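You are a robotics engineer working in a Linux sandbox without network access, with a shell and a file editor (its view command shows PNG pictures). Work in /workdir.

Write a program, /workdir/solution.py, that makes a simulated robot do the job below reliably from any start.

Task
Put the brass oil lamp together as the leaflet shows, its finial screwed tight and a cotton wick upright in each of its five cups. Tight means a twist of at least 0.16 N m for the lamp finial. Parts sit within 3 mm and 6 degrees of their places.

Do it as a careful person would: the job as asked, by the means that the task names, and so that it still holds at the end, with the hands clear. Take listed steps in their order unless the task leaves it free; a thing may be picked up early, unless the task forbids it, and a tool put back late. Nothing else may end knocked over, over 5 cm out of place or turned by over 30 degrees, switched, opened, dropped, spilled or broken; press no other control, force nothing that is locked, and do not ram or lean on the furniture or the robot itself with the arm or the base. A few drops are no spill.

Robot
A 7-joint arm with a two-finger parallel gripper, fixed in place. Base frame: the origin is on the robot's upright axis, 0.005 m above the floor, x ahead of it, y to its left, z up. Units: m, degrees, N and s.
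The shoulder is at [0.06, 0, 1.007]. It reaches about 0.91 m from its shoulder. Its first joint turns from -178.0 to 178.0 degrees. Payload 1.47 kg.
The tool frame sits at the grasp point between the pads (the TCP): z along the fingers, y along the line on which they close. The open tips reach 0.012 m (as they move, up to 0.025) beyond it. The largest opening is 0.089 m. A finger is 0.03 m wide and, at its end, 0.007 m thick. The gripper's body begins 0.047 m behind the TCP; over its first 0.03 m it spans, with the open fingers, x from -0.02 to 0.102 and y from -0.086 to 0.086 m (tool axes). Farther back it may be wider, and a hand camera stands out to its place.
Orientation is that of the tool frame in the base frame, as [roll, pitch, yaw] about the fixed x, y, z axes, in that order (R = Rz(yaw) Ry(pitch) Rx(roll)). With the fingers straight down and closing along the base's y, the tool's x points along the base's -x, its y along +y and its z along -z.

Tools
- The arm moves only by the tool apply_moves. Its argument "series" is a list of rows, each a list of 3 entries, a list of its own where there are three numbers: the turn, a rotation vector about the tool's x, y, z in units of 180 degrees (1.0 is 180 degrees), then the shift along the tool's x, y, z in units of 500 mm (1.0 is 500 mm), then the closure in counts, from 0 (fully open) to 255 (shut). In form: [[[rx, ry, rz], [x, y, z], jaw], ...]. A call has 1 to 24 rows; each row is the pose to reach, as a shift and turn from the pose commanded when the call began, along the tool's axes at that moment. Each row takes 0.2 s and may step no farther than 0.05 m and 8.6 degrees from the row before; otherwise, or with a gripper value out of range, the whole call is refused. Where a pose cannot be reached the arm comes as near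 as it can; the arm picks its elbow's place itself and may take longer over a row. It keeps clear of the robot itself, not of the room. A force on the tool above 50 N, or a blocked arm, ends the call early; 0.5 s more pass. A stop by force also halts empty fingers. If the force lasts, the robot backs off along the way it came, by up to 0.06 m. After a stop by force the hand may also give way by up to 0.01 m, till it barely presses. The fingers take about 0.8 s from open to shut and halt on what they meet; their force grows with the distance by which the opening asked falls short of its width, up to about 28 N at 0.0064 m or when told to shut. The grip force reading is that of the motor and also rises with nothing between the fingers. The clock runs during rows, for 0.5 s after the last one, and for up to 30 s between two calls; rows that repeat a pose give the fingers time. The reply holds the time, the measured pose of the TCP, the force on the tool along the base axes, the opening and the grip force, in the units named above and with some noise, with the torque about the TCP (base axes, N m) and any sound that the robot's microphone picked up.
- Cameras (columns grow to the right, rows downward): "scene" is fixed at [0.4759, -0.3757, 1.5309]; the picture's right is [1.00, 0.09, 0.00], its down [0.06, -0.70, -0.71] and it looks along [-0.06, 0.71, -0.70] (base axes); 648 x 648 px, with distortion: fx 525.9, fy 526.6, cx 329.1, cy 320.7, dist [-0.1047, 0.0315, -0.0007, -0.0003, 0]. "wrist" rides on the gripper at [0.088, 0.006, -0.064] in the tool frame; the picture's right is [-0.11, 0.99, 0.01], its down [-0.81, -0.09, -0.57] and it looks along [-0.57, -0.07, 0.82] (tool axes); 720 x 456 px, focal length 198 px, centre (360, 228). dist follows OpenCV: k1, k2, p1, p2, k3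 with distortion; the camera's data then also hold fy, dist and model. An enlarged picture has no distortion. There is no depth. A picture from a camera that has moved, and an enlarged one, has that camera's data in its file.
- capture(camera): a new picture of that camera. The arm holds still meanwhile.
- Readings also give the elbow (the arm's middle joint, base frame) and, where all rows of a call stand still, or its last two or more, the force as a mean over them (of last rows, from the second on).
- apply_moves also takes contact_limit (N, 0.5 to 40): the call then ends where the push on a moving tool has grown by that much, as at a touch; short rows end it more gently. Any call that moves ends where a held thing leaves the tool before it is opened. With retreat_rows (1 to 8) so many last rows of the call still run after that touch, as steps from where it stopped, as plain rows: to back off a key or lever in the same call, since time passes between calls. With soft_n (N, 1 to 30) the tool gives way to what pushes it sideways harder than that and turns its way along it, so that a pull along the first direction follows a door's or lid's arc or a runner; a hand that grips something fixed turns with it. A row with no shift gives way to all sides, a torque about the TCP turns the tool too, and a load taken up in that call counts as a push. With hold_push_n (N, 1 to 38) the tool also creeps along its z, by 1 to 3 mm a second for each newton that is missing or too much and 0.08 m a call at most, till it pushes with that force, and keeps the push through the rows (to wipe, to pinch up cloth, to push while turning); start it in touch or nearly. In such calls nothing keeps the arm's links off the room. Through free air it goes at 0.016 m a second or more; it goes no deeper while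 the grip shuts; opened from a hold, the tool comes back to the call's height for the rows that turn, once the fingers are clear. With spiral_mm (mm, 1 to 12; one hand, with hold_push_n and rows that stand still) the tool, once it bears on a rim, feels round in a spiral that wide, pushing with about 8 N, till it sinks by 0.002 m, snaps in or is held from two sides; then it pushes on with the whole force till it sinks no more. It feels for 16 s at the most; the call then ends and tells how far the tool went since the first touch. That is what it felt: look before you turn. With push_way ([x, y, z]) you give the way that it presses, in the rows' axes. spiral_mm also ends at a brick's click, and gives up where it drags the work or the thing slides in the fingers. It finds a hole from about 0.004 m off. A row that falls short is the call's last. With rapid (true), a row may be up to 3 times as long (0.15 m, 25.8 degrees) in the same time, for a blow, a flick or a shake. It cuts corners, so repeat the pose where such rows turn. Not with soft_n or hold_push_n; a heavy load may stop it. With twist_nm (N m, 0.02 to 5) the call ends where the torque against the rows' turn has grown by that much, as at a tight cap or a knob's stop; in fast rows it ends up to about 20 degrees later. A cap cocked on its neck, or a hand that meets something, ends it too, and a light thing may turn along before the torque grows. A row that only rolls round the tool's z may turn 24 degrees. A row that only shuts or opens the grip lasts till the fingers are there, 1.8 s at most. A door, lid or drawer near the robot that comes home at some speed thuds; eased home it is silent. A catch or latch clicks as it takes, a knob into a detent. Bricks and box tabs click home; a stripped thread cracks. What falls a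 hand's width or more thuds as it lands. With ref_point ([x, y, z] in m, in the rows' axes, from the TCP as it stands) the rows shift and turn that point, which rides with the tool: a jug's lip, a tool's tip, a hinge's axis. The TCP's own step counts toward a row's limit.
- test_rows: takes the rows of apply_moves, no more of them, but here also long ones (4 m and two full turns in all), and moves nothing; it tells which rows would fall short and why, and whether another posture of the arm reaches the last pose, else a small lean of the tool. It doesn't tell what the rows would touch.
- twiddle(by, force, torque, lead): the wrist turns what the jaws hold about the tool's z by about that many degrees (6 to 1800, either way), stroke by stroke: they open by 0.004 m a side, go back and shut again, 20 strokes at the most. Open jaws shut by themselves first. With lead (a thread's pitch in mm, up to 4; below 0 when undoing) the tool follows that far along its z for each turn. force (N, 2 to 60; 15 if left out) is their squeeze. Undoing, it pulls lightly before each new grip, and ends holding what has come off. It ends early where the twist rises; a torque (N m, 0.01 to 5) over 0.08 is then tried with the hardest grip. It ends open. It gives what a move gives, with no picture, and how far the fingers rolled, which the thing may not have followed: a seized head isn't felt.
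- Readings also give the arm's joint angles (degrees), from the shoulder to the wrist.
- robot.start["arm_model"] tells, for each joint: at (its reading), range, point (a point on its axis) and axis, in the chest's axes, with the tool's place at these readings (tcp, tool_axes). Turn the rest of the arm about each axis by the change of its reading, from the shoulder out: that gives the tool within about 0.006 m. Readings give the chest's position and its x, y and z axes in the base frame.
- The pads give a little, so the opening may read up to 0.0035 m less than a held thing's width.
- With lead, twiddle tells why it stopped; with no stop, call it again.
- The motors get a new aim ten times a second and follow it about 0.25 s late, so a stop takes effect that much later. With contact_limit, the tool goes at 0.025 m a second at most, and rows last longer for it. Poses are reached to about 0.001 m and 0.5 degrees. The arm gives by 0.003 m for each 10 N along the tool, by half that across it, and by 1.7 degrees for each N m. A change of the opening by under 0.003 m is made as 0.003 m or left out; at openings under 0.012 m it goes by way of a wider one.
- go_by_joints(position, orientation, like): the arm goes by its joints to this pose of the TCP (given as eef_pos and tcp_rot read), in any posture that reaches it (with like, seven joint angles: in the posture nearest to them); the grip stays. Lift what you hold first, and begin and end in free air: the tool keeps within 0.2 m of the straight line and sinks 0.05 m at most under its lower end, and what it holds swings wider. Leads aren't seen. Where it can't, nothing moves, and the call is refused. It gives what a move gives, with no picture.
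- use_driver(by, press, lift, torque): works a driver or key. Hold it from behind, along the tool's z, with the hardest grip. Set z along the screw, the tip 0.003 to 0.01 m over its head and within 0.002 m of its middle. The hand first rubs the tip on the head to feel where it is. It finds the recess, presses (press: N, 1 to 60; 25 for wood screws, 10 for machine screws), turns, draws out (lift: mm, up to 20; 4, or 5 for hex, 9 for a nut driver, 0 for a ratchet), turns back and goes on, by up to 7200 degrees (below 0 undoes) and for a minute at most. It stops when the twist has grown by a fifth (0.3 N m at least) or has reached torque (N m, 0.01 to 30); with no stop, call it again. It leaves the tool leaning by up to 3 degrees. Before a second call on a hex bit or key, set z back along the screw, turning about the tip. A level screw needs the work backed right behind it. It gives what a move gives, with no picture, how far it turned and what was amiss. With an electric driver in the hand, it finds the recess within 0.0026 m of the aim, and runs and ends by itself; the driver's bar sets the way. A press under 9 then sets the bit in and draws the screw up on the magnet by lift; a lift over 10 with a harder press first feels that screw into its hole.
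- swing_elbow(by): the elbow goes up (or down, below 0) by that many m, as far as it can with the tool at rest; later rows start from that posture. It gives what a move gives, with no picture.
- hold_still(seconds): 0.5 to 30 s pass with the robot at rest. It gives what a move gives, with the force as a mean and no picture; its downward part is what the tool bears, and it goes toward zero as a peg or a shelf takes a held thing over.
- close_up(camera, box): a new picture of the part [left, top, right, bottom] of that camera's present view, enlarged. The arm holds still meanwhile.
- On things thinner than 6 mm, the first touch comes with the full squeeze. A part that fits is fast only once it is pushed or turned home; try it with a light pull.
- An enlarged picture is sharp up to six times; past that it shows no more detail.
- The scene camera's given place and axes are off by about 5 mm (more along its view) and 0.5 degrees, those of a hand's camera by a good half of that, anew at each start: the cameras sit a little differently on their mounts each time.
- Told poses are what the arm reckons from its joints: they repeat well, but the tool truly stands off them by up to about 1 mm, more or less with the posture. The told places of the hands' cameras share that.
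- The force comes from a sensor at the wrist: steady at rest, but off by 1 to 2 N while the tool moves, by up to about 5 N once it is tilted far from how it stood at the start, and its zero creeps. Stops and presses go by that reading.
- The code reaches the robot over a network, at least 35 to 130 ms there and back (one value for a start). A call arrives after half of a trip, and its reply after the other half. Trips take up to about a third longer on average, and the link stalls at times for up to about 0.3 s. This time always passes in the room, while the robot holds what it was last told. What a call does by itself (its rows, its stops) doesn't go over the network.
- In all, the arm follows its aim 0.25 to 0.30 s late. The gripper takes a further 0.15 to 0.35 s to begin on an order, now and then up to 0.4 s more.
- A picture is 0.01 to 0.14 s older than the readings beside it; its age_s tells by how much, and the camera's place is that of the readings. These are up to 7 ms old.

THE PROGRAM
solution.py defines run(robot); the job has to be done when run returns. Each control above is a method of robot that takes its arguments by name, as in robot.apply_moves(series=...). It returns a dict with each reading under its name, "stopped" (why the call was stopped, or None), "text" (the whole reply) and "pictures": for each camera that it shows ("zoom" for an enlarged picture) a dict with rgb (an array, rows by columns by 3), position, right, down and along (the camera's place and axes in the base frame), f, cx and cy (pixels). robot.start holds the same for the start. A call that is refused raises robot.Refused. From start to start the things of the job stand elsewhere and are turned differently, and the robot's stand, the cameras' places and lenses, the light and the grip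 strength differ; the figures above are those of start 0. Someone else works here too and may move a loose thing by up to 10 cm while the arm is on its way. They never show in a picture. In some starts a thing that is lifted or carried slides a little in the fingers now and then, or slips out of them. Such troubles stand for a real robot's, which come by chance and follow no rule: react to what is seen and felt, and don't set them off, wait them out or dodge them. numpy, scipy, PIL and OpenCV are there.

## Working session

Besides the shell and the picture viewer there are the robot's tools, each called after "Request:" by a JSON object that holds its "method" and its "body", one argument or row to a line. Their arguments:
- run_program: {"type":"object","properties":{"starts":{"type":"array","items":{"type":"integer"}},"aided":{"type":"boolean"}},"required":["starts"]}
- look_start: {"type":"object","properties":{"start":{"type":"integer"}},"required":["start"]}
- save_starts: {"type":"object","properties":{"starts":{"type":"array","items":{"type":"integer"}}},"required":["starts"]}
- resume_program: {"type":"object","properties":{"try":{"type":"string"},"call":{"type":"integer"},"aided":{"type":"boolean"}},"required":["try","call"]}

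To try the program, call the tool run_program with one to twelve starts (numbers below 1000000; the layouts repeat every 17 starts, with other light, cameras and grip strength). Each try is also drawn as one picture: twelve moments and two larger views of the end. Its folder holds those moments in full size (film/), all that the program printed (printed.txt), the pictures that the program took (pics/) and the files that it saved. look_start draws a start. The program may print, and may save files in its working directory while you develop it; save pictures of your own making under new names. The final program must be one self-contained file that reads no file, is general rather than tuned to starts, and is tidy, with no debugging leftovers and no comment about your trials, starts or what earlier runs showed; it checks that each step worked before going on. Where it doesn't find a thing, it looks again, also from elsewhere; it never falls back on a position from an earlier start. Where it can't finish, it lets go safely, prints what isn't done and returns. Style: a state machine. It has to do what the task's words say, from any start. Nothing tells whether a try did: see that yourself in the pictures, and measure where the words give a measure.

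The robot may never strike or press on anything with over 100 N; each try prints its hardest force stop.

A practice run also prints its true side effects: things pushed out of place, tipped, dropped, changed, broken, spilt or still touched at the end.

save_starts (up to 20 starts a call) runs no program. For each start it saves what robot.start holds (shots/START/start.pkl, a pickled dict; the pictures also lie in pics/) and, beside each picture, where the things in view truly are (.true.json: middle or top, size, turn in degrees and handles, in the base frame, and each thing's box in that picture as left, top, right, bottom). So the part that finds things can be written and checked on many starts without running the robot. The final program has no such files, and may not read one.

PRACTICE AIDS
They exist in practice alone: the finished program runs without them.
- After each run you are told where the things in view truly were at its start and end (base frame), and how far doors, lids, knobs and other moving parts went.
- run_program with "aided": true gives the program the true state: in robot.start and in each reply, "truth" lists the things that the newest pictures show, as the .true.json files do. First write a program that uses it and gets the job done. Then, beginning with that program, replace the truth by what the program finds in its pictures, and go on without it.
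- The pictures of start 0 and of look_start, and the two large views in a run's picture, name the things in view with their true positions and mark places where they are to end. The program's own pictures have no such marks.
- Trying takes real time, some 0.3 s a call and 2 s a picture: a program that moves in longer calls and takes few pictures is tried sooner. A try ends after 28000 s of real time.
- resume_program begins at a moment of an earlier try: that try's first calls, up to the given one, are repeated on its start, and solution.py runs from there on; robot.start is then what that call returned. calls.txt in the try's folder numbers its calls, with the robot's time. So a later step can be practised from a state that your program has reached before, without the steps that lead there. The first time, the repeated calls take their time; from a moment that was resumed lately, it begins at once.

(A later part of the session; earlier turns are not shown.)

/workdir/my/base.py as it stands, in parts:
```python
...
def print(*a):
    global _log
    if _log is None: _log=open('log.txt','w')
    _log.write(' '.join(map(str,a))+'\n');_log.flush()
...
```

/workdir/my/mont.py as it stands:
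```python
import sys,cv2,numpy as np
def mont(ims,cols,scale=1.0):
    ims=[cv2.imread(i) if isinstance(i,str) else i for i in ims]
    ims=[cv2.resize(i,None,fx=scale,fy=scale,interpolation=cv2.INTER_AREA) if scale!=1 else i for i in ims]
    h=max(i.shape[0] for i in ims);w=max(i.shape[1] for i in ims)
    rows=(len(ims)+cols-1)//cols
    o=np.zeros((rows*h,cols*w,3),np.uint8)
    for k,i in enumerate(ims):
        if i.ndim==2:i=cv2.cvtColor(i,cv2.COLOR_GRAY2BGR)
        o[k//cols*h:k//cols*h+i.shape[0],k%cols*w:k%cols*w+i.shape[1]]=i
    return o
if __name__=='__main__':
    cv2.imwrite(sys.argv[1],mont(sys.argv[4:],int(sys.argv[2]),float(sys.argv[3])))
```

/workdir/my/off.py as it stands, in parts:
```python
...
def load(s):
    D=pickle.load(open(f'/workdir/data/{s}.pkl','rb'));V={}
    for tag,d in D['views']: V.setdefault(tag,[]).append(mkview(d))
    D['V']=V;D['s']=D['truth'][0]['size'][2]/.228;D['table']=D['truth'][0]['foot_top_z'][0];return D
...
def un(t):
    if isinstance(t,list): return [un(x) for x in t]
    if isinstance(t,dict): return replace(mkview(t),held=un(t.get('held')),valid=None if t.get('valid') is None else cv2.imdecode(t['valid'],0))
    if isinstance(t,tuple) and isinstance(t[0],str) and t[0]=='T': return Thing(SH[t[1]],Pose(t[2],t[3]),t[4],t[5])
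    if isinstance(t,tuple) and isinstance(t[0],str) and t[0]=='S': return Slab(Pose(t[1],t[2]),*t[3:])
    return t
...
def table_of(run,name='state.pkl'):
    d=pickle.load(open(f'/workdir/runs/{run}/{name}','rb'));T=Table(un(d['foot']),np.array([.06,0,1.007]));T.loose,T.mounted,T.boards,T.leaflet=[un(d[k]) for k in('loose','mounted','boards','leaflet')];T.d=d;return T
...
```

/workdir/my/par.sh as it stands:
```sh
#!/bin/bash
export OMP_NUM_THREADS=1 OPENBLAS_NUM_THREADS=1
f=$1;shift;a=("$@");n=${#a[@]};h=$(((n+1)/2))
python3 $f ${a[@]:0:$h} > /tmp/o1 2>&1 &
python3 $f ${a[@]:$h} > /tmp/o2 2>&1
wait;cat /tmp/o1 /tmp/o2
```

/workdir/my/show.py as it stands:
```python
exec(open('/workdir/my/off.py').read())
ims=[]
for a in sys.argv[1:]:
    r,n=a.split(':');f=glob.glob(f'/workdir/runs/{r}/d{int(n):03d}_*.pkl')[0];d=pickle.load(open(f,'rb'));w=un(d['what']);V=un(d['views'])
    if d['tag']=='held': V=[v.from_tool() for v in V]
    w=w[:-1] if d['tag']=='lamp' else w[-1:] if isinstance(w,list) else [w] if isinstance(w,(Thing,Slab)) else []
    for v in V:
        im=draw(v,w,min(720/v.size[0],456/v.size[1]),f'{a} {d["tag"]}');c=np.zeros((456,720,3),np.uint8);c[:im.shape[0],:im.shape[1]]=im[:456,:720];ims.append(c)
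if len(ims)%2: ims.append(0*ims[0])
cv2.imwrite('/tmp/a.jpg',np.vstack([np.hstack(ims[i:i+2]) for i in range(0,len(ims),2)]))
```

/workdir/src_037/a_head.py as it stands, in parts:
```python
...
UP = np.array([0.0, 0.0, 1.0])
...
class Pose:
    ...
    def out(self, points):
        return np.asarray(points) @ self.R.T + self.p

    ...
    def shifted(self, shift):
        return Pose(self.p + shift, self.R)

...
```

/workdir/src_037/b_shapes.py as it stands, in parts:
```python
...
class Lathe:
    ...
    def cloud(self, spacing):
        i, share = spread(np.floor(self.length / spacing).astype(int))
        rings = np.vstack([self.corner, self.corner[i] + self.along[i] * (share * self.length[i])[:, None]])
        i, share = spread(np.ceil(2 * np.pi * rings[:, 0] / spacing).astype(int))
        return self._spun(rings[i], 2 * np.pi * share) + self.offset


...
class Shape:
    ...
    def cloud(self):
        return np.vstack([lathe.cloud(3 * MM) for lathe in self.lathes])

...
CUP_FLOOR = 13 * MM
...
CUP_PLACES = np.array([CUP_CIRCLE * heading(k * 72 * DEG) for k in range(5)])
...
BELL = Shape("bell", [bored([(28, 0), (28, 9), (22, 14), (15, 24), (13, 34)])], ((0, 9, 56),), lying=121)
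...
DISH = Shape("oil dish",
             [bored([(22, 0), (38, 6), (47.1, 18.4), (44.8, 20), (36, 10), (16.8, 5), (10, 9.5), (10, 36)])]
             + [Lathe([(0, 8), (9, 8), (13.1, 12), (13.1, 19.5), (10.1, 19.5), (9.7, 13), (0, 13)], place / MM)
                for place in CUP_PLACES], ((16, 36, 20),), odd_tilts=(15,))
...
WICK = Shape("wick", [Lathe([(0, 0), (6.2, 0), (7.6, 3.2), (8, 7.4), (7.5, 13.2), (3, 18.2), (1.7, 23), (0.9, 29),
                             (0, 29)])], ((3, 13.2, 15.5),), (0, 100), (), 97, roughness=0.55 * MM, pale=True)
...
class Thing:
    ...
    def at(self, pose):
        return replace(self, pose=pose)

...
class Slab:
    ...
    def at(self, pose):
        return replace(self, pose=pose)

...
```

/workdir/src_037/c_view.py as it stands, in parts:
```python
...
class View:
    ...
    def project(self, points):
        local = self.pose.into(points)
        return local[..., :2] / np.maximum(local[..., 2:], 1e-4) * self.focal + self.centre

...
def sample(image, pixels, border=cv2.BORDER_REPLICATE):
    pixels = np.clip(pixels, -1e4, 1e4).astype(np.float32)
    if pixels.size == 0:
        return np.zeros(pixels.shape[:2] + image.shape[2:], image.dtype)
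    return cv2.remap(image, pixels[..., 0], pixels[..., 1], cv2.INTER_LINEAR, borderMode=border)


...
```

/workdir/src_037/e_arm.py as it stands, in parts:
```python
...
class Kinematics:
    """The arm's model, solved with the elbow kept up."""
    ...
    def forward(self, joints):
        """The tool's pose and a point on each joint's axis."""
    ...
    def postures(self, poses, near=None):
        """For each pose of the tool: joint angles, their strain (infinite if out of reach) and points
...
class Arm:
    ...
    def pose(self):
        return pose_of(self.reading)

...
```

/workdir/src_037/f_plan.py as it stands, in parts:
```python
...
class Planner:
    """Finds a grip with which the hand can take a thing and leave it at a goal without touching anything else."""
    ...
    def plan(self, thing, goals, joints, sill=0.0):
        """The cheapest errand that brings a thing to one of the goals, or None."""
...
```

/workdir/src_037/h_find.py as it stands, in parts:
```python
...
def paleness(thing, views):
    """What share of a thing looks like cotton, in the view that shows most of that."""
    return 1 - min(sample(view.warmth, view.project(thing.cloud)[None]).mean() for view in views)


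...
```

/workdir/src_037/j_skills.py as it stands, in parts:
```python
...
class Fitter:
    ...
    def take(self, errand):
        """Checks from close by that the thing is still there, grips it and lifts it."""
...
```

```bash
cd /workdir && cat src/h_find.py; cat my/off.py
```

```text
# ---------------------------------------------------------------- finding things in pictures

BOARD_HALF = np.array([0.121, 0.150])
BOARD_THICKNESS = 12 * MM
LEAFLET_HALF = np.array([0.2, 0.1433])
LEAFLET_SLOPE = 60 * DEG
LEAFLET_LIFT = 6.5 * MM        # of its lower edge, by its stand
LEAFLET_RULING = (*((-0.96, y, 0.96, y) for y in (0.796, 0.213, -0.372, -0.954)),
                  *((x, -0.954, x, 0.796) for x in (-0.96, -0.48, 0.96)),
                  *((x, -0.372, x, 0.796) for x in (0, 0.48)), (0.24, -0.954, 0.24, -0.372))
STEM_ICONS = ((-0.052, 0.735), (0.428, 0.735), (0.908, 0.735), (-0.532, 0.151), (-0.052, 0.151))
ICON_ELEVATION = 32 * DEG
SURE = 0.5                     # support that leaves no doubt
LIKELY = 0.36                  # support that chance does not give
FAINT = 0.2                    # support that is worth a closer look


def find_foot(guess, views, span):
    step = max(span / 50, 3 * MM)
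    guess = sweep(guess, views[:1], span, step)
    sized = (sweep(replace(guess, scale=scale), views[:1], 4 * step, 2 * MM) for scale in np.arange(0.86, 1.15, 0.02))
    return likeliest(fit(foot, views, 3 * MM, shift=(0.02, 0.02, 0), tilt=0.01, size=0.05, slack=0)
                     for foot in likeliest(sized, 5))


def refit_board(board, views, reach=4 * MM):
    return fit(board, views, reach, shift=(0.03, 0.03, 0), tilt=(0, 0, 0.3), size=0.1)


def find_boards(table, view):
    """The boards round the foot that the table does not list yet."""
    boards = list(table.boards)
    guesses = [likeliest(sweep(Slab(Pose(place, turn(UP * yaw)), BOARD_HALF), [view], 0.17, 10 * MM)
                         for yaw in np.arange(0, 180, 6) * DEG)
               for place in ring(table.foot.pose.p + UP * BOARD_THICKNESS, 0.29)[::2]]
    for board in likeliest((refit_board(refit_board(guess, [view], 15 * MM), [view]) for guess in guesses), 6):
        wooden = sample(view.warmth, view.project(board.cloud)[None]).mean() > 0.8
        if board.support > SURE and wooden and all(other.inset(board.middle) < -0.08 for other in boards):
            boards.append(board)
    return boards[len(table.boards):]


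def find_leaflet(table, view, place, facing):
    """What looks most like the leaflet within 0.3 m of place, turned roughly toward that azimuth."""
    def standing(place, R, size):
        height = table.z + LEAFLET_LIFT + size * LEAFLET_HALF[1] * np.sin(LEAFLET_SLOPE)
        return Slab(Pose(place, R).at_height(height), size * LEAFLET_HALF, LEAFLET_RULING, pale=True)

    turns = (turn(UP * (facing + yaw)) @ turn([LEAFLET_SLOPE, 0, 0]) for yaw in np.arange(40, 141, 4) * DEG)
    guesses = likeliest((sweep(standing(place, R, 1), [view], 0.3, 6 * MM) for R in turns), 3)
    guesses = likeliest((sweep(standing(guess.middle, guess.pose.R, size), [view], 0.02, 2 * MM)
                         for guess in guesses for size in np.arange(0.92, 1.09, 0.02)), 8)
    return likeliest(refit_leaflet(table, guess, view) for guess in guesses)


def refit_leaflet(table, leaflet, view):
    """One picture leaves its distance open; that follows from its standing on the table."""
    eye = view.pose.p
    leaflet = fit(leaflet, [view], 4 * MM, shift=(0.03, 0.03, MM), tilt=(0, 0, 0.3), size=0.01)
    stretch = (table.z + LEAFLET_LIFT - eye[2]) / (leaflet.points([0, -1])[2] - eye[2]) - 1
    return leaflet.at(leaflet.pose.shifted(stretch * (leaflet.middle - eye))).grown(stretch)


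def outline_widths(mask):
    """The widths of a figure at even steps from top to bottom, as shares of its height."""
    widths = mask.sum(1)[mask.any(1)]
    return np.interp(np.linspace(0.03, 0.97, 24), np.linspace(0, 1, len(widths)), widths) / len(widths)


def read_stem_order(leaflet, view):
    """The stem's parts in the order of the leaflet's icons, or None if these aren't clear."""
    x, y = np.meshgrid(np.linspace(-1, 1, 240), np.linspace(1, -1, 240))
    icons, drawings = [], []
    for icon in STEM_ICONS:
        window = view.project(leaflet.points(icon + np.dstack([x, y]) * 14 * MM / leaflet.half))
        red, _, blue = cv2.split(cv2.GaussianBlur(sample(view.rgb, window).astype(np.float32), (0, 0), 1.5))
        yellow = red - blue
        labels, _ = ndimage.label(yellow > np.percentile(yellow, [30, 95]).mean())
        if not labels.any():
            return None
        icons.append(outline_widths(ndimage.binary_fill_holes(labels == np.bincount(labels[labels > 0]).argmax())))
    for shape in STEM:
        heights, radii = shape.silhouette / 0.06
        depths = (y[..., None] - heights * np.cos(ICON_ELEVATION)) / np.sin(ICON_ELEVATION)
        drawings.append(outline_widths((np.hypot(x[..., None], depths) < radii).any(2)))
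    mismatch = ((np.array(icons)[:, None] - drawings) ** 2).mean(2)
    steps, parts = linear_sum_assignment(mismatch)
    TRACE("icons", mismatch)
    return [STEM[part] for part in parts] if mismatch[steps, parts].max() < 0.03 else None


def blobs(view, size, half=256):
    """Pixels with edges of all directions close by, and how clear the faintest of these are."""
    for cell in np.ndindex(*(view.size // (2 * half) + 1)):
        middle = (2 * np.array(cell) + 1) * half
        part = view.cropped(middle, half + 2 * size)
        maps = cv2.dilate(part.edge_maps(0), np.ones((size, size), np.uint8))[::2, ::2]
        clarity = cv2.GaussianBlur(np.sort(maps, 2)[..., :3].mean(2) / 255, (0, 0), size / 6)
        for row, column in np.argwhere((clarity > 0.7) & (clarity >= cv2.dilate(clarity, disc(size // 2)))):
            pixel = 2 * np.array([column, row]) + view.centre - part.centre
            if abs(pixel - middle).max() <= half:
                yield pixel, clarity[row, column]


def poses_at(thing, place, tilts):
    """A thing resting at place in every way that it can with these tilts."""
    for tilt in np.radians(tilts):
        if tilt <= np.pi / 2 or not thing.shape.reversible:
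            count = 1 + int(18 * np.sin(tilt))
            for azimuth in np.arange(count) * 2 * np.pi / count:
                yield from rolls_of(thing.resting(place, tilt, azimuth))


def rolls_of(thing, step=8):
    """The turns of a thing about its own axis that look different, so many degrees apart."""
    return [thing.at(thing.pose @ Pose(np.zeros(3), turn(UP * roll)))
            for roll in np.arange(0, 72, step if thing.shape is DISH else 72) * DEG]


def best_roll(thing, views):
    return likeliest(sweep(guess, views, 0, MM) for guess in rolls_of(thing, 1))


def paleness(thing, views):
    """What share of a thing looks like cotton, in the view that shows most of that."""
    return 1 - min(sample(view.warmth, view.project(thing.cloud)[None]).mean() for view in views)


def recognise(guesses, views, span, known, lifts=(0.0, BOARD_THICKNESS)):
    """The guess that the pictures bear out best, moved to its place."""
    near = [thing for thing in known if norm(thing.middle - guesses[0].middle) < thing.radius + 0.17]
    swept = likeliest((sweep(guess, views, span + 0.7 * guess.radius, 3 * MM, lifts, near) for guess in guesses), 99)
    tried = swept[:3] + [guess for k, guess in enumerate(swept) if k > 2 and guess.support > 0.8 * swept[0].support
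                         and sum(other.shape is guess.shape for other in swept[:k]) < 2]
    best = likeliest(fit(sweep(guess, views, 3 * MM, MM, np.arange(-6, 7, 2) * MM), views, hidden_by=near, in_sight=0.5)
                     for guess in tried)
    best = fit(best_roll(best, views), views, 1.5 * MM, hidden_by=near, in_sight=0.5)
    easily_mimicked = best.pale and best.tilt > 30 * DEG
    return replace(best, support=best.support * (0.8 if easily_mimicked else 1.0))


@dataclass(eq=False)
class Spot:
    """A place where one of two views shows something, and what that seems to be."""
    place: np.ndarray
    clarity: float
    view: View
    views: list
    thing: Thing = None

    @property
    def support(self):
        return self.thing.support if self.thing else 0.0

    def explained_by(self, things):
        around = ring(self.place, 7 * MM)
        return any(np.any(thing.crossings(around, unit(self.view.pose.p - around)), 0).mean() > 0.5 for thing in things)


def find_spots(table, views, centre, radius):
    spots = [Spot(view.on_level(pixel, table.z + 22 * MM), clarity, view, views) for view in views
             for pixel, clarity in blobs(view, int(24 * MM * view.focal[0] / norm(centre - view.pose.p)))]
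    return [spot for spot in spots
            if norm(spot.place - centre) < radius and all(view.shows(spot.place[None])[0] for view in views)]


def name_spots(table, spots, wanted, on_foot=False):
    """Adds the wanted shapes to the table's loose things as far as they are at the spots. Plain
    cases are settled first; odd poses and faint outlines count only for what is then still missing."""
    wanted = list(wanted)

    def examine(spot, odd):
        known = table.lamp + table.loose + [table.leaflet]
        place = np.append(spot.place[:2], table.z)
        guesses = [] if spot.explained_by(known[1:] if on_foot else known) else [
            guess for shape in dict.fromkeys(wanted)
            for guess in poses_at(Thing(shape, Pose(place), table.scale), place, shape.odd_tilts if odd else shape.tilts)]
        if guesses:
            thing = recognise(guesses, [view.around(spot.place, 0.15) for view in spot.views], 14 * MM, known)
            TRACE(spot, thing, odd)
            if table.could_hold(thing) and (not spot.thing or spot.thing.shape not in wanted
                                            or thing.support > 1.15 * spot.support):
                spot.thing = thing

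    def settle(spot, least):
        if spot.support > least and spot.thing.shape in wanted and table.could_hold(spot.thing):
            table.loose.append(table.grounded(spot.thing))
            wanted.remove(spot.thing.shape)

    spots = sorted(spots, key=lambda spot: -spot.clarity)
    for odd in (False, True):
        for spot in spots:
            if not odd or spot.clarity > 0.85 or spot.support > LIKELY:
                examine(spot, odd)
                settle(spot, SURE)
    for spot in likeliest(spots, len(spots)):
        settle(spot, LIKELY)


import sys,os,glob,pickle,time
sys.path.insert(0,'/workdir/my')
from mont import mont
for _f in sorted(glob.glob('/workdir/src/*.py')): exec(compile(open(_f).read(),_f,'exec'))
np.set_printoptions(precision=2,suppress=True,linewidth=170)
def mkview(d): return View(cv2.imdecode(d['png'],1),Pose(*d['pose']),d['focal'],d['centre'],tool=Pose(*d['tool']),opening=d['opening'])
def load(s):
    D=pickle.load(open(f'/workdir/data/{s}.pkl','rb'));V={}
    for tag,d in D['views']: V.setdefault(tag,[]).append(mkview(d))
    D['V']=V;D['s']=D['truth'][0]['size'][2]/.228;D['table']=D['truth'][0]['foot_top_z'][0];return D
def shape_of(n):
    for k,s in (('foot',FOOT),('bell',BELL),('wide',WIDE),('vase',VASE),('narrow',NARROW),('neck',NECK),('dish',DISH),('finial',FINIAL),('cotton',WICK)):
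        if k in n: return s
def true_thing(t,s):
    sh=shape_of(t['name']);R=turn(UP*t['yaw']*DEG)@turn([0,-t['tilt']*DEG,0])
    if sh is DISH:
        R=R@turn(UP*90*DEG);return Thing(sh,Pose(np.array(t['centre'])-R[:,2]*sh.height*s/2-R[:,0]*.0054*s,R),s)
    return Thing(sh,Pose(np.array(t['centre'])-R[:,2]*sh.height*s/2,R),s)
def draw(v,things,k=1,txt=None,sp=1.5):
    im=cv2.resize(v.rgb[...,::-1],None,fx=k,fy=k)
    for t in things:
        P,A,o=t.edges(v.pose.p,sp*MM);ok=v.shows(P)
        for u,oo in zip(v.project(P[ok]),o[ok]): cv2.circle(im,tuple(np.round(((u+.5)*k-.5)*8).astype(int)),5,(255,0,0) if oo else (255,0,255),-1,cv2.LINE_AA,3)
    if txt is not None: cv2.putText(im,str(txt),(3,14),0,.45,(0,0,255),1)
    return im
SH={x.name:x for x in STEM+(DISH,FINIAL,WICK,FOOT)}
SH['lamp']=FOOT
def un(t):
    if isinstance(t,list): return [un(x) for x in t]
    if isinstance(t,dict): return replace(mkview(t),held=un(t.get('held')),valid=None if t.get('valid') is None else cv2.imdecode(t['valid'],0))
    if isinstance(t,tuple) and isinstance(t[0],str) and t[0]=='T': return Thing(SH[t[1]],Pose(t[2],t[3]),t[4],t[5])
    if isinstance(t,tuple) and isinstance(t[0],str) and t[0]=='S': return Slab(Pose(t[1],t[2]),*t[3:])
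    return t
def traces(run,tag='*'):
    o=[]
    for f in sorted(glob.glob(f'/workdir/runs/{run}/d*{tag}*.pkl')):
        d=pickle.load(open(f,'rb'));o.append((un(d['what']),un(d['views'])))
    return o
def table_of(run,name='state.pkl'):
    d=pickle.load(open(f'/workdir/runs/{run}/{name}','rb'));T=Table(un(d['foot']),np.array([.06,0,1.007]));T.loose,T.mounted,T.boards,T.leaflet=[un(d[k]) for k in('loose','mounted','boards','leaflet')];T.d=d;return T
def TRACE(*a): pass
```

```bash
cd /workdir && python my/show.py 037_start60:101 037_start60:26 && ls runs/037_start60/film | head -20
```

```text
00_0s.png
01_41s.png
02_115s.png
03_189s.png
04_306s.png
05_480s.png
06_734s.png
07_965s.png
08_1204s.png
09_1487s.png
10_1928s.png
11_2344s.png
```

View /tmp/a.jpg

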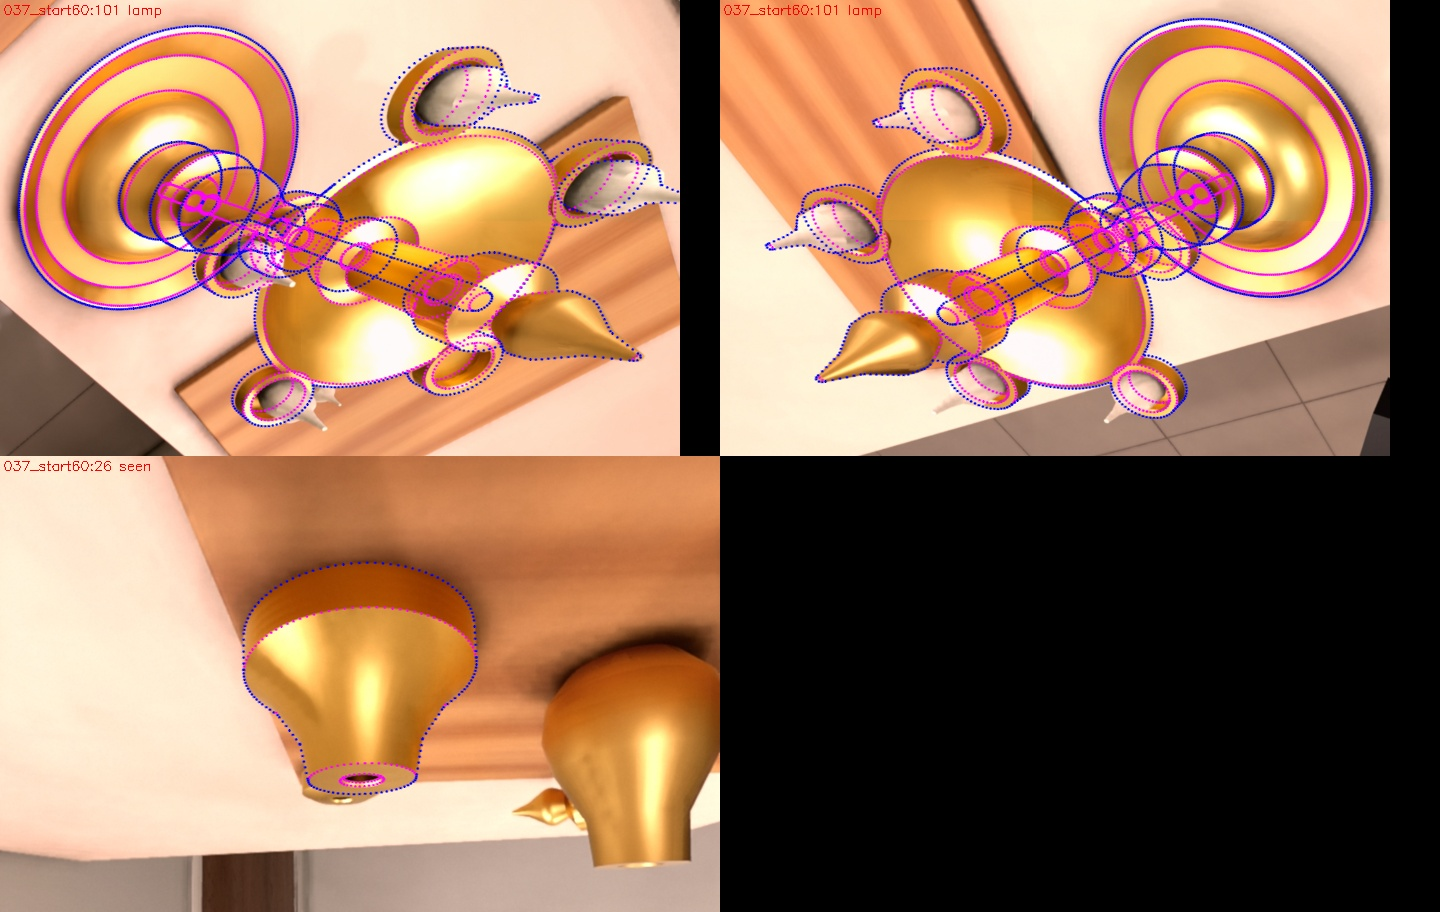

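```bash
cd /workdir && cat src/c_view.py src/d_fit.py; grep confirm runs/037_start60/log.txt | tail -12 | cut -c1-120
```

```text
# ---------------------------------------------------------------- pictures

@dataclass(frozen=True, eq=False)
class View:
    """A picture with its camera; tool, opening and held (in the tool frame) are set for the hand camera only."""
    rgb: np.ndarray
    pose: Pose
    focal: np.ndarray
    centre: np.ndarray
    tool: Pose = None
    opening: float = FULL_OPENING
    held: Thing = None
    valid: np.ndarray = None
    WAYS = 8                   # directions into which edges are sorted

    @staticmethod
    def of(picture):
        axes = np.column_stack([picture[k] for k in ("right", "down", "along")])
        pose = Pose(np.array(picture["position"], float), Rotation.from_matrix(axes).as_matrix())
        view = View(np.asarray(picture["rgb"], np.uint8), pose,
                    np.array([picture["f"], picture.get("fy") or picture["f"]], float),
                    np.array([picture["cx"], picture["cy"]], float) - 0.5)
        if picture.get("dist") is None:
            return view
        return replace(view, rgb=cv2.undistort(view.rgb, view.lens_matrix, np.array(picture["dist"], float)))

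    @property
    def size(self):
        return np.array(self.rgb.shape[1::-1])

    @property
    def lens_matrix(self):
        return np.array([[self.focal[0], 0, self.centre[0]], [0, self.focal[1], self.centre[1]], [0, 0, 1]])

    def project(self, points):
        local = self.pose.into(points)
        return local[..., :2] / np.maximum(local[..., 2:], 1e-4) * self.focal + self.centre

    def rays(self, pixels):
        flat = (np.asarray(pixels, float) - self.centre) / self.focal
        return unit(np.concatenate([flat, np.ones_like(flat[..., :1])], -1)) @ self.pose.R.T

    def on_level(self, pixels, z):
        rays = self.rays(pixels)
        return self.pose.p + rays * (z - self.pose.p[2]) / np.minimum(rays[..., 2:], -1e-3)

    def shows(self, points):
        pixels = self.project(points)
        inside = ((pixels > 2) & (pixels < self.size - 3)).all(1)
        if self.valid is not None:
            inside &= sample(self.valid, pixels[None])[0] > 254
        if self.tool is not None:
            inside &= ~Hand(self.opening).hides(self.tool.into(points), self.tool.into(self.pose.p))
        if self.held is not None:
            inside &= ~self.held.at(self.tool @ self.held.pose).crossings(points, unit(self.pose.p - points))[0]
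        return inside

    def from_tool(self):
        """The same view in the tool frame, for measuring what the hand holds."""
        return replace(self, pose=self.tool.inverse() @ self.pose, tool=Pose(np.zeros(3)), held=None)

    def cropped(self, middle, half):
        """The part of the picture within so many pixels of middle. Large pictures are worked on part by part."""
        low, high = np.clip([middle - half, middle + half], [[0], [16]], [self.size - 16, self.size]).astype(int)
        window = np.s_[low[1]:high[1], low[0]:high[0]]
        return replace(self, rgb=self.rgb[window], centre=self.centre - low,
                       valid=None if self.valid is None else self.valid[window])

    def around(self, point, radius):
        return self.cropped(self.project(point), radius * self.focal / self.pose.into(point)[2])

    def halved(self):
        return replace(self, rgb=cv2.pyrDown(self.rgb), focal=self.focal / 2, centre=self.centre / 2,
                       valid=None if self.valid is None else cv2.pyrDown(self.valid))

    @cached_property
    def gradients(self):
        """Slopes of brightness and of two colour contrasts along columns and rows, in units of their noise."""
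        light = cv2.GaussianBlur((self.rgb / np.float32(255)) ** 1.7, (0, 0), 1.0)
        level = cv2.GaussianBlur(light, (0, 0), 5.0) + 0.07
        mix = np.float32([[1 / 3, 1 / 3, 1 / 3], [0.5, 0.5, -1], [1, -1, 0]])
        gx, gy = (cv2.transform(cv2.Sobel(light, cv2.CV_32F, *order, scale=1 / 8) / level, mix)
                  for order in ((1, 0), (0, 1)))
        gx, gy = gx - shading(gx), gy - shading(gy)
        slopes = np.hypot(gx, gy)
        slopes = slopes[self.valid > 0] if self.valid is not None and self.valid.any() else slopes.reshape(-1, 3)
        noise = np.median(slopes[::3], 0) + np.float32(0.0012)
        return gx / noise, gy / noise

    @cached_property
    def warmth(self):
        """From 0 where the picture is pale like cotton or paper to 1 where it is like brass or wood."""
        red, _, blue = cv2.split(cv2.blur(self.rgb, (3, 3)).astype(np.float32))
        return np.clip(((red - blue) / (red + blue + 8) - 0.14 + 0.003 * np.maximum(red - 210, 0)) / 0.1, 0, 1)

    @cached_property
    def _edge_maps(self):
        maps = []
        for way in np.arange(self.WAYS, dtype=np.float32) * np.float32(np.pi / self.WAYS):
            strength, share = edge_evidence(*self.gradients, np.cos(way), np.sin(way))
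            beside = np.round(1.2 * np.array([np.sin(way), np.cos(way)])).astype(int)
            crest = strength >= np.maximum(np.roll(strength, beside, (0, 1)), np.roll(strength, -beside, (0, 1)))
            maps.append((255 * share * crest).astype(np.uint8))
        return {-1: np.dstack(maps)}

    def edge_maps(self, tolerance):
        """For each pixel and direction, how clear an edge there is within so many pixels (0 to 255)."""
        if tolerance not in self._edge_maps:
            near, far = (cv2.dilate(self._edge_maps[-1], disc(2 * k + 1)) for k in ((tolerance + 1) // 2, tolerance + 1))
            self._edge_maps[tolerance] = np.pad((near // 2 + far // 2)[1:-1, 1:-1], ((1, 1), (1, 1), (0, 0)))
        return self._edge_maps[tolerance]

    def cells(self, points, shifts):
        """The flat index of the pixel on which each point falls after each shift."""
        x, y, z = (np.add.outer(shift, point, dtype=np.float32) for shift, point in zip(
            self.lens_matrix @ self.pose.R.T @ shifts.T, self.lens_matrix @ self.pose.into(points).T))
        z = np.maximum(z, 1e-3)
        column, row = (np.clip(v / z + 0.5, 0, int(size) - 1).astype(np.int32) for v, size in zip((x, y), self.size))
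        return row * int(self.size[0]) + column


def stitched(tiles, camera, size):
    """One picture of that size for the camera, from overlapping ones that were taken at its place."""
    size = tuple(int(side) for side in size)
    rgb, valid, gains = np.zeros(size[::-1] + (3,), np.float32), np.zeros(size[::-1], np.uint8), []
    for tile in tiles:
        warp = camera.lens_matrix @ camera.pose.R.T @ tile.pose.R @ np.linalg.inv(tile.lens_matrix)
        covered = cv2.warpPerspective(np.full(tile.rgb.shape[:2], 255, np.uint8), warp, size) == 255
        part = cv2.warpPerspective(cv2.GaussianBlur(tile.rgb.astype(np.float32), (0, 0), 0.6), warp, size)
        shared = covered & (valid > 0)
        gains.append(np.median((rgb[shared] + 1) / (part[shared] + 1), 0) if shared.any() else np.ones(3))
        rgb[covered], valid[covered] = part[covered] * gains[-1], 255
    return replace(camera, rgb=cv2.convertScaleAbs(rgb / np.percentile(gains, 75, 0)), valid=valid)


def shading(slopes):
    """The part of a picture's slopes that comes from soft shadows rather than from edges."""
    coarse = cv2.medianBlur(cv2.resize(slopes, None, fx=1 / 3, fy=1 / 3, interpolation=cv2.INTER_AREA), 5)
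    return cv2.resize(coarse, slopes.shape[1::-1])


def edge_evidence(gx, gy, nx, ny):
    """How strong an edge the slopes gx, gy show across the normal nx, ny, and the same as a share from 0 to 1."""
    strength, stray = (np.sqrt(np.einsum("...i,...i", v, v)) for v in (gx * nx + gy * ny, gy * nx - gx * ny))
    aligned = np.maximum(strength - 1.5 * stray, 0) ** 2
    return strength, aligned / (aligned + 9)


def sample(image, pixels, border=cv2.BORDER_REPLICATE):
    pixels = np.clip(pixels, -1e4, 1e4).astype(np.float32)
    if pixels.size == 0:
        return np.zeros(pixels.shape[:2] + image.shape[2:], image.dtype)
    return cv2.remap(image, pixels[..., 0], pixels[..., 1], cv2.INTER_LINEAR, borderMode=border)


def disc(diameter):
    return cv2.getStructuringElement(cv2.MORPH_ELLIPSE, (diameter, diameter))


# ---------------------------------------------------------------- fitting outlines to pictures

def measure_edges(thing, view, reach, hidden_by=(), slip=0.0):
    """Outline points, their outward directions, how far out the picture's edge lies, and how sure that is."""
    pixel = norm(thing.middle - view.pose.p) / view.focal[0]
    spacing = max(1.0 * MM, min(thing.radius / 25, 5 * pixel))
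    points, across, outer = thing.edges(view.pose.p, spacing)
    shown = view.shows(points)
    for other in hidden_by:
        shown &= ~other.crossings(points, unit(view.pose.p - points))[0]
    worth = np.where(outer, 1.0, 0.5)
    points, across, worth, whole = points[shown], across[shown], worth[shown], worth.sum(keepdims=True)
    step = 0.7 * pixel
    count = int(1.8 * reach / step) + 3
    offsets = np.arange(-count, count + 1) * step
    pixels = view.project(points[:, None] + slip + across[:, None] * offsets[:, None])
    normals = unit(pixels[:, -1] - pixels[:, 0]).T[..., None, None]
    strength, share = edge_evidence(*(sample(g, pixels) for g in view.gradients), *normals)
    left, middle, right = strength[:, :-2], strength[:, 1:-1], strength[:, 2:]
    peaks = ((middle > left) & (middle >= right)) * share[:, 1:-1]
    rank = peaks * middle ** 0.3 * np.exp(-0.5 * (offsets[1:-1] / reach) ** 2)
    best = np.arange(len(points)), rank.argmax(1)
    curve = np.minimum(left[best] - 2 * middle[best] + right[best], -1e-6)
    found = offsets[1:-1][best[1]] + step * np.clip(0.5 * (left[best] - right[best]) / curve, -1, 1)
    return points, across, found, peaks[best], worth, whole


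def robust_step(jacobian, found, weight, reach, leeway, drift):
    """The change of the unknowns that best explains the found offsets, outliers aside."""
    step = np.zeros(len(leeway))
    for _ in range(5):
        trust = weight / (1 + ((found - jacobian @ step) / (0.4 * reach)) ** 2) ** 2 / (1.5 * MM) ** 2
        step = np.linalg.solve((jacobian.T * trust) @ jacobian + np.diag(leeway ** -2.0),
                               jacobian.T @ (trust * found) - drift / leeway ** 2)
    return step


def pose_jacobian(thing, points, across):
    return np.hstack([across, np.cross(points - thing.middle, across), thing.swelling(points, across)])


def stepped(thing, step):
    return thing.at(thing.pose.turned(turn(step[3:6]), thing.middle).shifted(step[:3])).grown(step[6:])


def fit(thing, views, reach=2.5 * MM, shift=20 * MM, tilt=30 * DEG, size=0.0, hidden_by=(), slack=0.002, in_sight=0.0):
    """Moves a thing onto its edges. shift, tilt and size say how far it may plausibly be off, slack by
    what angle the views may disagree, and in_sight what share of it has to show for full support."""
    drift, finest, slips = 0.0, thing.roughness, np.zeros((len(views), 3))
    slack = np.repeat([slack * norm(thing.middle - view.pose.p) * (len(views) > 1) for view in views], 3)
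    for reach in np.geomspace(reach, 2 * finest, 5).tolist() + [2 * finest]:
        edges = [measure_edges(thing, view, reach, hidden_by, slip) for view, slip in zip(views, slips)]
        points, across, found, sure, worth, whole = (np.concatenate(v) for v in zip(*edges))
        if len(points) < 15:
            return replace(thing, support=0.0)
        jacobian = pose_jacobian(thing, points, across)
        leeway = np.full(jacobian.shape[1], size)
        leeway[:3], leeway[3:6] = shift, tilt
        jacobian = np.hstack([jacobian, block_diag(*(edge[1] for edge in edges))])
        step = robust_step(jacobian, found, sure * worth, reach, np.append(leeway, slack) + 1e-7, drift)
        thing, slips, drift = stepped(thing, step[:len(leeway)]), slips + step[len(leeway):].reshape(-1, 3), drift + step
    agreed = sure * np.exp(-0.5 * ((found - jacobian @ step) / finest) ** 2)
    return replace(thing, support=float(agreed @ worth / max(worth.sum(), in_sight * whole.sum())))


def sweep(thing, views, span, step, lifts=(0.0,), apart_from=()):
    """Shifts a thing over a level grid to where its outline and colour agree best with the pictures."""
    ticks = np.arange(-span, span + step / 2, step)
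    shifts = np.stack(np.meshgrid(ticks, ticks, lifts), -1).reshape(-1, 3)
    body, outline, warmth = thing.cloud[::len(thing.cloud) // 17], 0.0, 0.0
    for view in views:
        points, across, outer = thing.edges(view.pose.p, thing.radius / 5)
        normals = view.project(points + MM * across) - view.project(points)
        way = np.round(np.arctan2(normals[:, 1], normals[:, 0]) / np.pi * View.WAYS).astype(np.int32) % View.WAYS
        worth = np.where(outer, 1.0, 0.5).astype(np.float32)
        maps = view.edge_maps(round(0.6 * step * view.focal[0] / norm(thing.middle - view.pose.p)))
        outline += maps.ravel()[view.cells(points, shifts) * View.WAYS + way] @ worth / worth.sum() / 255 / len(views)
        warmth += view.warmth.ravel()[view.cells(body, shifts)].mean(1) / len(views)
    score = outline * np.minimum(1.3 * (1 - warmth if thing.pale else warmth), 1)
    for other in apart_from:
        score *= norm((thing.middle + shifts - other.middle)[:, :2]) > 11 * MM
    return replace(thing, pose=thing.pose.shifted(shifts[score.argmax()]), support=float(score.max()))


def likeliest(things, count=None):
    ranked = sorted(things, key=lambda thing: -thing.support)
    return ranked[0] if count is None else ranked[:count]


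def fit_mount(sightings):
    """From one upright thing, fitted apart at several viewpoints, finds its place and size together with
    the error in the hand camera's told place. sightings holds a (thing, views) pair for each viewpoint."""
    marks = []
    for seen, views in sightings:
        points, across, found, sure, worth, _ = (np.concatenate(v) for v in zip(
            *(measure_edges(seen, view, 0.8 * MM) for view in views)))
        camera = views[0].pose
        marks.append((camera, Pose(seen.pose.p, swing(UP, seen.axis)).into(points) / seen.scale,
                      camera.into(points + across * found[:, None]), across @ camera.R,
                      sure * worth * np.exp(-0.5 * (found / (0.6 * MM)) ** 2)))
    mount, arm = [3 * MM, 3 * MM, 6 * MM] + [0.3 * DEG] * 3, [0.4 * MM] * 3 + [0.05 * DEG] * 3
    leeway = np.array([0.1, 0.1, 0.1, 1e-5, 1e-5, 1e-5, 0.1] + mount + arm * len(marks))
    thing, drift = sightings[0][0].at(Pose(sightings[0][0].pose.p)), np.zeros(len(leeway))
    for _ in range(3):
        blocks = []
        for (told, on_thing, in_camera, across, weight), error in zip(marks, drift[7:13] + drift[13:].reshape(-1, 6)):
            camera, points = told @ Pose(error[:3], turn(error[3:])), thing.pose.out(on_thing * thing.scale)
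            by_camera = -np.hstack([across, np.cross(camera.into(points), across)])
            across = across @ camera.R.T
            blocks.append((np.hstack([pose_jacobian(thing, points, across), by_camera]), by_camera,
                           dot(camera.out(in_camera) - points, across), weight))
        common, own, found, weight = zip(*blocks)
        step = robust_step(np.hstack([np.vstack(common), block_diag(*own)]), np.concatenate(found),
                           np.concatenate(weight), 1.0, leeway, drift)
        thing, drift = stepped(thing, step[:7]), drift + step
    return thing, Pose(drift[7:10], turn(drift[10:13]))


[2035s]  confirm ('oil ', 0.49, array([ 0.3, -0.7,  0.1]), 0)
[2035s]  confirm ('fini', 0.66, array([ 0.2, -0.4, -0.4]), 1)
[2035s]  confirm ('wick', 0.66, array([ 0.7, -0.4, -0. ]), 1)
[2272s]  confirm ('oil ', 0.49, array([ 0.2, -0.6,  0.2]), 0)
[2272s]  confirm ('fini', 0.67, array([ 0.1, -0.2, -0.3]), 0)
[2598s]  confirm ('oil ', 0.49, array([ 0.2, -0.6,  0.2]), 0)
[2598s]  confirm ('fini', 0.68, array([ 0. , -0.2, -0.3]), 0)
[2598s]  confirm ('wick', 0.8, array([ 1.2, -0.8,  0.4]), 0)
[2923s]  confirm ('oil ', 0.49, array([ 0.2, -0.6,  0.2]), 0)
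[2923s]  confirm ('fini', 0.67, array([ 0. , -0.2, -0.3]), 0)
[3251s]  confirm ('oil ', 0.49, array([ 0.3, -0.6,  0.1]), 0)
[3251s]  confirm ('fini', 0.66, array([ 0.2, -0.2, -0.4]), 0)
```

```bash
cd /workdir && cat > my/t30.py <<'E'
exec(open('/workdir/my/off.py').read())
def sat(v,P):
    c=sample(cv2.blur(v.rgb,(3,3)),v.project(P)[None])[0].astype(float);return (c[:,0]-c[:,2])/(c[:,0]+c[:,2]+8),c
for r in sys.argv[1:]:
    L=sorted(glob.glob(f'runs/{r}/d*_leaflet.pkl'))
    if not L: continue
    d=pickle.load(open(L[-1],'rb'));l,v=un(d['what']),un(d['views'])[0];s,c=sat(v,l.cloud[::5][:30000]);paper=np.median(s);pc=np.median(c,0)
    F=sorted(glob.glob(f'runs/{r}/d*_lamp.pkl'))
    if len(F)<8: continue
    d=pickle.load(open(F[-1],'rb'));w,V=un(d['what']),un(d['views'])
    D=[t for t in w if t.shape is DISH]
    if not D: continue
    D=D[0];o=[];pl=[]
    for cup in D.pose.out((CUP_PLACES+UP*CUP_FLOOR)*D.scale):
        W=Thing(WICK,Pose(cup),D.scale);o.append(min(np.median(sat(v,W.cloud)[0]) for v in V));pl.append(paleness(W,V))
    b=np.median(np.concatenate([sat(v,D.cloud[::7])[0] for v in V]))
    print(r,f'paper {paper:.2f}',pc,f'brass {b:.2f} wicks',np.array(o),'pale',np.array(pl),flush=True)
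E
bash my/par.sh my/t30.py $(ls runs | grep -E '^0(26|28|31|32|37)_')
```

```text
026_start0 paper 0.01 [140. 142. 138.] brass 0.49 wicks [0.04 0.05 0.04 0.04 0.04] pale [0.87 0.71 0.87 0.67 0.86]
026_start7 paper 0.03 [192. 183. 180.] brass 0.44 wicks [0.06 0.07 0.06 0.06 0.06] pale [0.8  0.77 0.73 0.69 0.79]
028_start1 paper -0.03 [175.  178.5 186. ] brass 0.35 wicks [ 0.    0.01  0.    0.   -0.01] pale [0.74 0.77 0.79 0.74 0.81]
028_start2 paper 0.01 [160. 153. 157.] brass 0.43 wicks [0.05 0.05 0.04 0.04 0.05] pale [0.79 0.75 0.77 0.76 0.75]
028_start4 paper 0.05 [160. 153. 146.] brass 0.40 wicks [0.44 0.39 0.33 0.4  0.39] pale [0.05 0.   0.14 0.   0.19]
028_start5 paper 0.04 [178. 173. 164.] brass 0.48 wicks [0.45 0.51 0.53 0.42 0.4 ] pale [0.01 0.19 0.   0.21 0.09]
028_start9 paper 0.01 [153. 160. 151.] brass 0.42 wicks [0.04 0.04 0.04 0.04 0.04] pale [0.78 0.83 0.77 0.8  0.79]
031_start11 paper 0.05 [152. 155. 137.] brass 0.46 wicks [0.09 0.09 0.08 0.08 0.08] pale [0.74 0.77 0.76 0.73 0.78]
031_start13 paper 0.05 [204. 195. 185.] brass 0.46 wicks [0.08 0.09 0.08 0.07 0.08] pale [0.74 0.75 0.75 0.72 0.75]
031_start4 paper 0.05 [163. 156. 148.] brass 0.41 wicks [0.08 0.08 0.08 0.08 0.08] pale [0.77 0.73 0.73 0.79 0.8 ]
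031_start5 paper 0.04 [180. 175. 166.] brass 0.49 wicks [0.08 0.08 0.07 0.07 0.07] pale [0.79 0.76 0.78 0.75 0.8 ]
031_start6 paper 0.03 [162. 163. 153.] brass 0.40 wicks [0.07 0.08 0.07 0.07 0.07] pale [0.67 0.73 0.77 0.78 0.8 ]
032_start42 paper 0.05 [161. 156. 144.] brass 0.50 wicks [0.1  0.1  0.08 0.31 0.08] pale [0.75 0.71 0.78 0.02 0.78]
032_start44 paper 0.01 [182. 181. 177.] brass 0.36 wicks [0.04 0.04 0.03 0.03 0.04] pale [0.8  0.81 0.79 0.76 0.79]
032_start46 paper 0.04 [178. 166. 164.] brass 0.38 wicks [0.07 0.07 0.07 0.06 0.06] pale [0.72 0.72 0.81 0.73 0.7 ]
032_start48 paper 0.05 [172. 153. 155.] brass 0.42 wicks [0.1  0.09 0.08 0.08 0.09] pale [0.78 0.76 0.77 0.79 0.75]
032_start49 paper 0.02 [152. 158. 147.] brass 0.41 wicks [0.05 0.07 0.04 0.04 0.04] pale [0.76 0.75 0.78 0.8  0.81]
032_start50 paper 0.03 [153. 152. 143.] brass 0.41 wicks [0.06 0.07 0.06 0.06 0.06] pale [0.76 0.81 0.76 0.78 0.76]
032_start55 paper 0.04 [167. 159. 154.] brass 0.40 wicks [0.09 0.08 0.08 0.08 0.07] pale [0.69 0.77 0.77 0.76 0.78]
037_start51 paper 0.02 [170. 158. 164.] brass 0.39 wicks [0.04 0.04 0.05 0.04 0.04] pale [0.79 0.84 0.77 0.81 0.78]
037_start52 paper 0.03 [168. 173. 156.] brass 0.43 wicks [0.06 0.06 0.05 0.05 0.05] pale [0.73 0.73 0.76 0.75 0.79]
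037_start53 paper -0.00 [145. 148. 146.] brass 0.33 wicks [0.02 0.03 0.02 0.02 0.02] pale [0.77 0.77 0.8  0.78 0.79]
037_start54 paper 0.06 [177. 166. 156.] brass 0.48 wicks [0.09 0.11 0.09 0.09 0.08] pale [0.72 0.7  0.73 0.75 0.79]
037_start58 paper 0.00 [170. 165. 168.] brass 0.35 wicks [0.03 0.03 0.03 0.03 0.03] pale [0.8  0.78 0.77 0.83 0.79]
037_start59 paper 0.03 [165. 160. 156.] brass 0.39 wicks [0.05 0.07 0.05 0.04 0.04] pale [0.73 0.78 0.73 0.79 0.8 ]
037_start60 paper 0.13 [244. 208. 189.] brass 0.53 wicks [0.14 0.16 0.15 0.16 0.43] pale [0.29 0.28 0.24 0.24 0.02]
037_start72 paper 0.00 [169. 176. 168.] brass 0.31 wicks [0.04 0.04 0.04 0.03 0.04] pale [0.79 0.8  0.72 0.79 0.79]
```

```bash
cd /workdir && cat > my/t31.py <<'E'
exec(open('/workdir/my/off.py').read())
T=table_of('037_start60','state0.pkl');print(T.d.keys())
st=pickle.load(open(glob.glob('shots/*/start.pkl')[0],'rb'));M=Kinematics(st)
P=Planner(M,T);bell=[t for t in T.loose if t.shape is BELL][0]
e=P.plan(bell,[bell.at(T.seat)],np.radians([28,6,0,106,44,94,56]))
tool=e.take.tool.shifted(UP*.047);j,s,l=M.postures([tool],e.take.joints);print(np.degrees(j),l*1000,T.foot.top*1000,T.leaflet.corners*1000)
print(M.forward(j[0])[1]*1000,tool.p,tool.R)
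print(M.forward(np.zeros(7))[1]*1000, M.forward(np.zeros(7))[0].p)
E
python my/t31.py; sed -n '/^class Hand/,/^class /p' src/b_shapes.py | head -80; ls runs/037_start60/pics | wc -l
```

```text
dict_keys(['err', 'foot', 'loose', 'mounted', 'boards', 'leaflet', 'truth'])
[[50.19 52.19  0.   73.05 60.06 62.57 62.5 ]] [[[ 437.84  426.35  987.07]
  [ 435.16  477.64 1034.63]
  [ 436.5   452.   1010.85]
  [ 405.13  414.35 1045.47]
  [ 373.76  376.71 1080.09]
  [ 342.38  339.06 1114.71]
  [ 311.01  301.41 1149.33]]] [339.53 350.91 985.3 ] [[474.79 578.05 745.23]
 [743.08 276.38 745.23]
 [848.73 370.34 990.12]
 [580.44 672.01 990.12]]
[[  60.      0.2  1007.1 ]
 [  60.      0.2  1007.1 ]
 [ 208.16  178.07 1186.73]
 [ 228.84  202.79 1145.21]
 [ 436.52  451.98 1010.85]
 [ 436.52  451.98 1010.85]
 [ 451.7   539.34  925.29]] [0.38 0.62 0.83] [[ 0.43 -0.74 -0.51]
 [-0.48 -0.67  0.57]
 [-0.77  0.   -0.64]]
[[  60.      0.2  1007.1 ]
 [  60.      0.2  1007.1 ]
 [  60.01    0.25 1300.11]
 [ 112.57    0.19 1300.12]
 [  35.14    0.17 1642.59]
 [  35.14    0.17 1642.59]
 [ -40.84    0.13 1739.6 ]] [-0.04  0.    1.89]
class Hand:
    """The hand at a given opening, as boxes in the tool frame; the two pads come first."""

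    def __init__(self, opening):
        gap, tip = opening / 2 / MM, fingertip(opening) / MM
        finger = [((-15.5, gap, tip - 41), (15.5, gap + 7, tip)),
                  ((-9, gap + 6, tip - 41), (9, gap + 15, tip - 7)),
                  ((-15, gap, tip - 62), (15, gap + 26, tip - 37)),
                  ((-8, gap + 15, -88), (8, max(gap + 43, 62), tip - 55))]
        spans = [np.array(span) * [1, side, 1] for span in finger for side in (1, -1)]
        spans += [np.array(span) for span in (((-24, -58, -85), (30, 58, -47)),
                                              ((-38, -58, -250), (38, 58, -85)),
                                              ((-57, -24, -121), (-30, 24, -82)))]
        self.boxes = [(Pose(span.mean(0) * MM), abs(span[1] - span[0]) / 2 * MM) for span in spans]
        slant = turn([0, -33 * DEG, 0])
        self.boxes += [(Pose(np.array([58, 0, -107]) * MM, slant), np.array([30, 8, 6]) * MM),
                       (Pose(np.array([92.5, 0, -82]) * MM, slant), np.array([14, 16, 14]) * MM)]

    @staticmethod
    def _skin(boxes, spacing):
        clouds = []
        for pose, half in boxes:
            grid = np.stack(np.meshgrid(*(np.linspace(-1, 1, int(2 * h / spacing) + 2) for h in half)), -1)
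            clouds.append(pose.out(grid[abs(grid).max(-1) == 1] * half))
        return np.vstack(clouds)

    @cached_property
    def fingers(self):
        return np.vstack([self._skin(self.boxes[:4], 8 * MM), self._skin(self.boxes[4:6], 12 * MM)])

    @cached_property
    def body(self):
        return np.vstack([self._skin(self.boxes[9:10], 24 * MM), self._skin(self.boxes[6:9] + self.boxes[10:], 15 * MM)])

    def hides(self, points, eye):
        """Which points (tool frame) the fingers or the body hide from eye."""
        hidden = np.zeros(len(points), bool)
        for pose, half in self.boxes[:9]:
            start, ray = pose.into(eye), points - eye + 1e-12
            a, b = (-half - start) / ray, (half - start) / ray
            enter, leave = np.minimum(a, b).max(1), np.maximum(a, b).min(1)
            hidden |= (enter < leave) & (enter < 1) & (leave > 0)
        return hidden


1596
```

```bash
cd /workdir && python -c "
import cv2,numpy as np
a=[cv2.imread('runs/037_start60/film/'+f) for f in ('03_189s.png','05_480s.png','06_734s.png')];print(a[0].shape);cv2.imwrite('/tmp/a.jpg',np.hstack(a))"
```

```text
(400, 640, 3)
```

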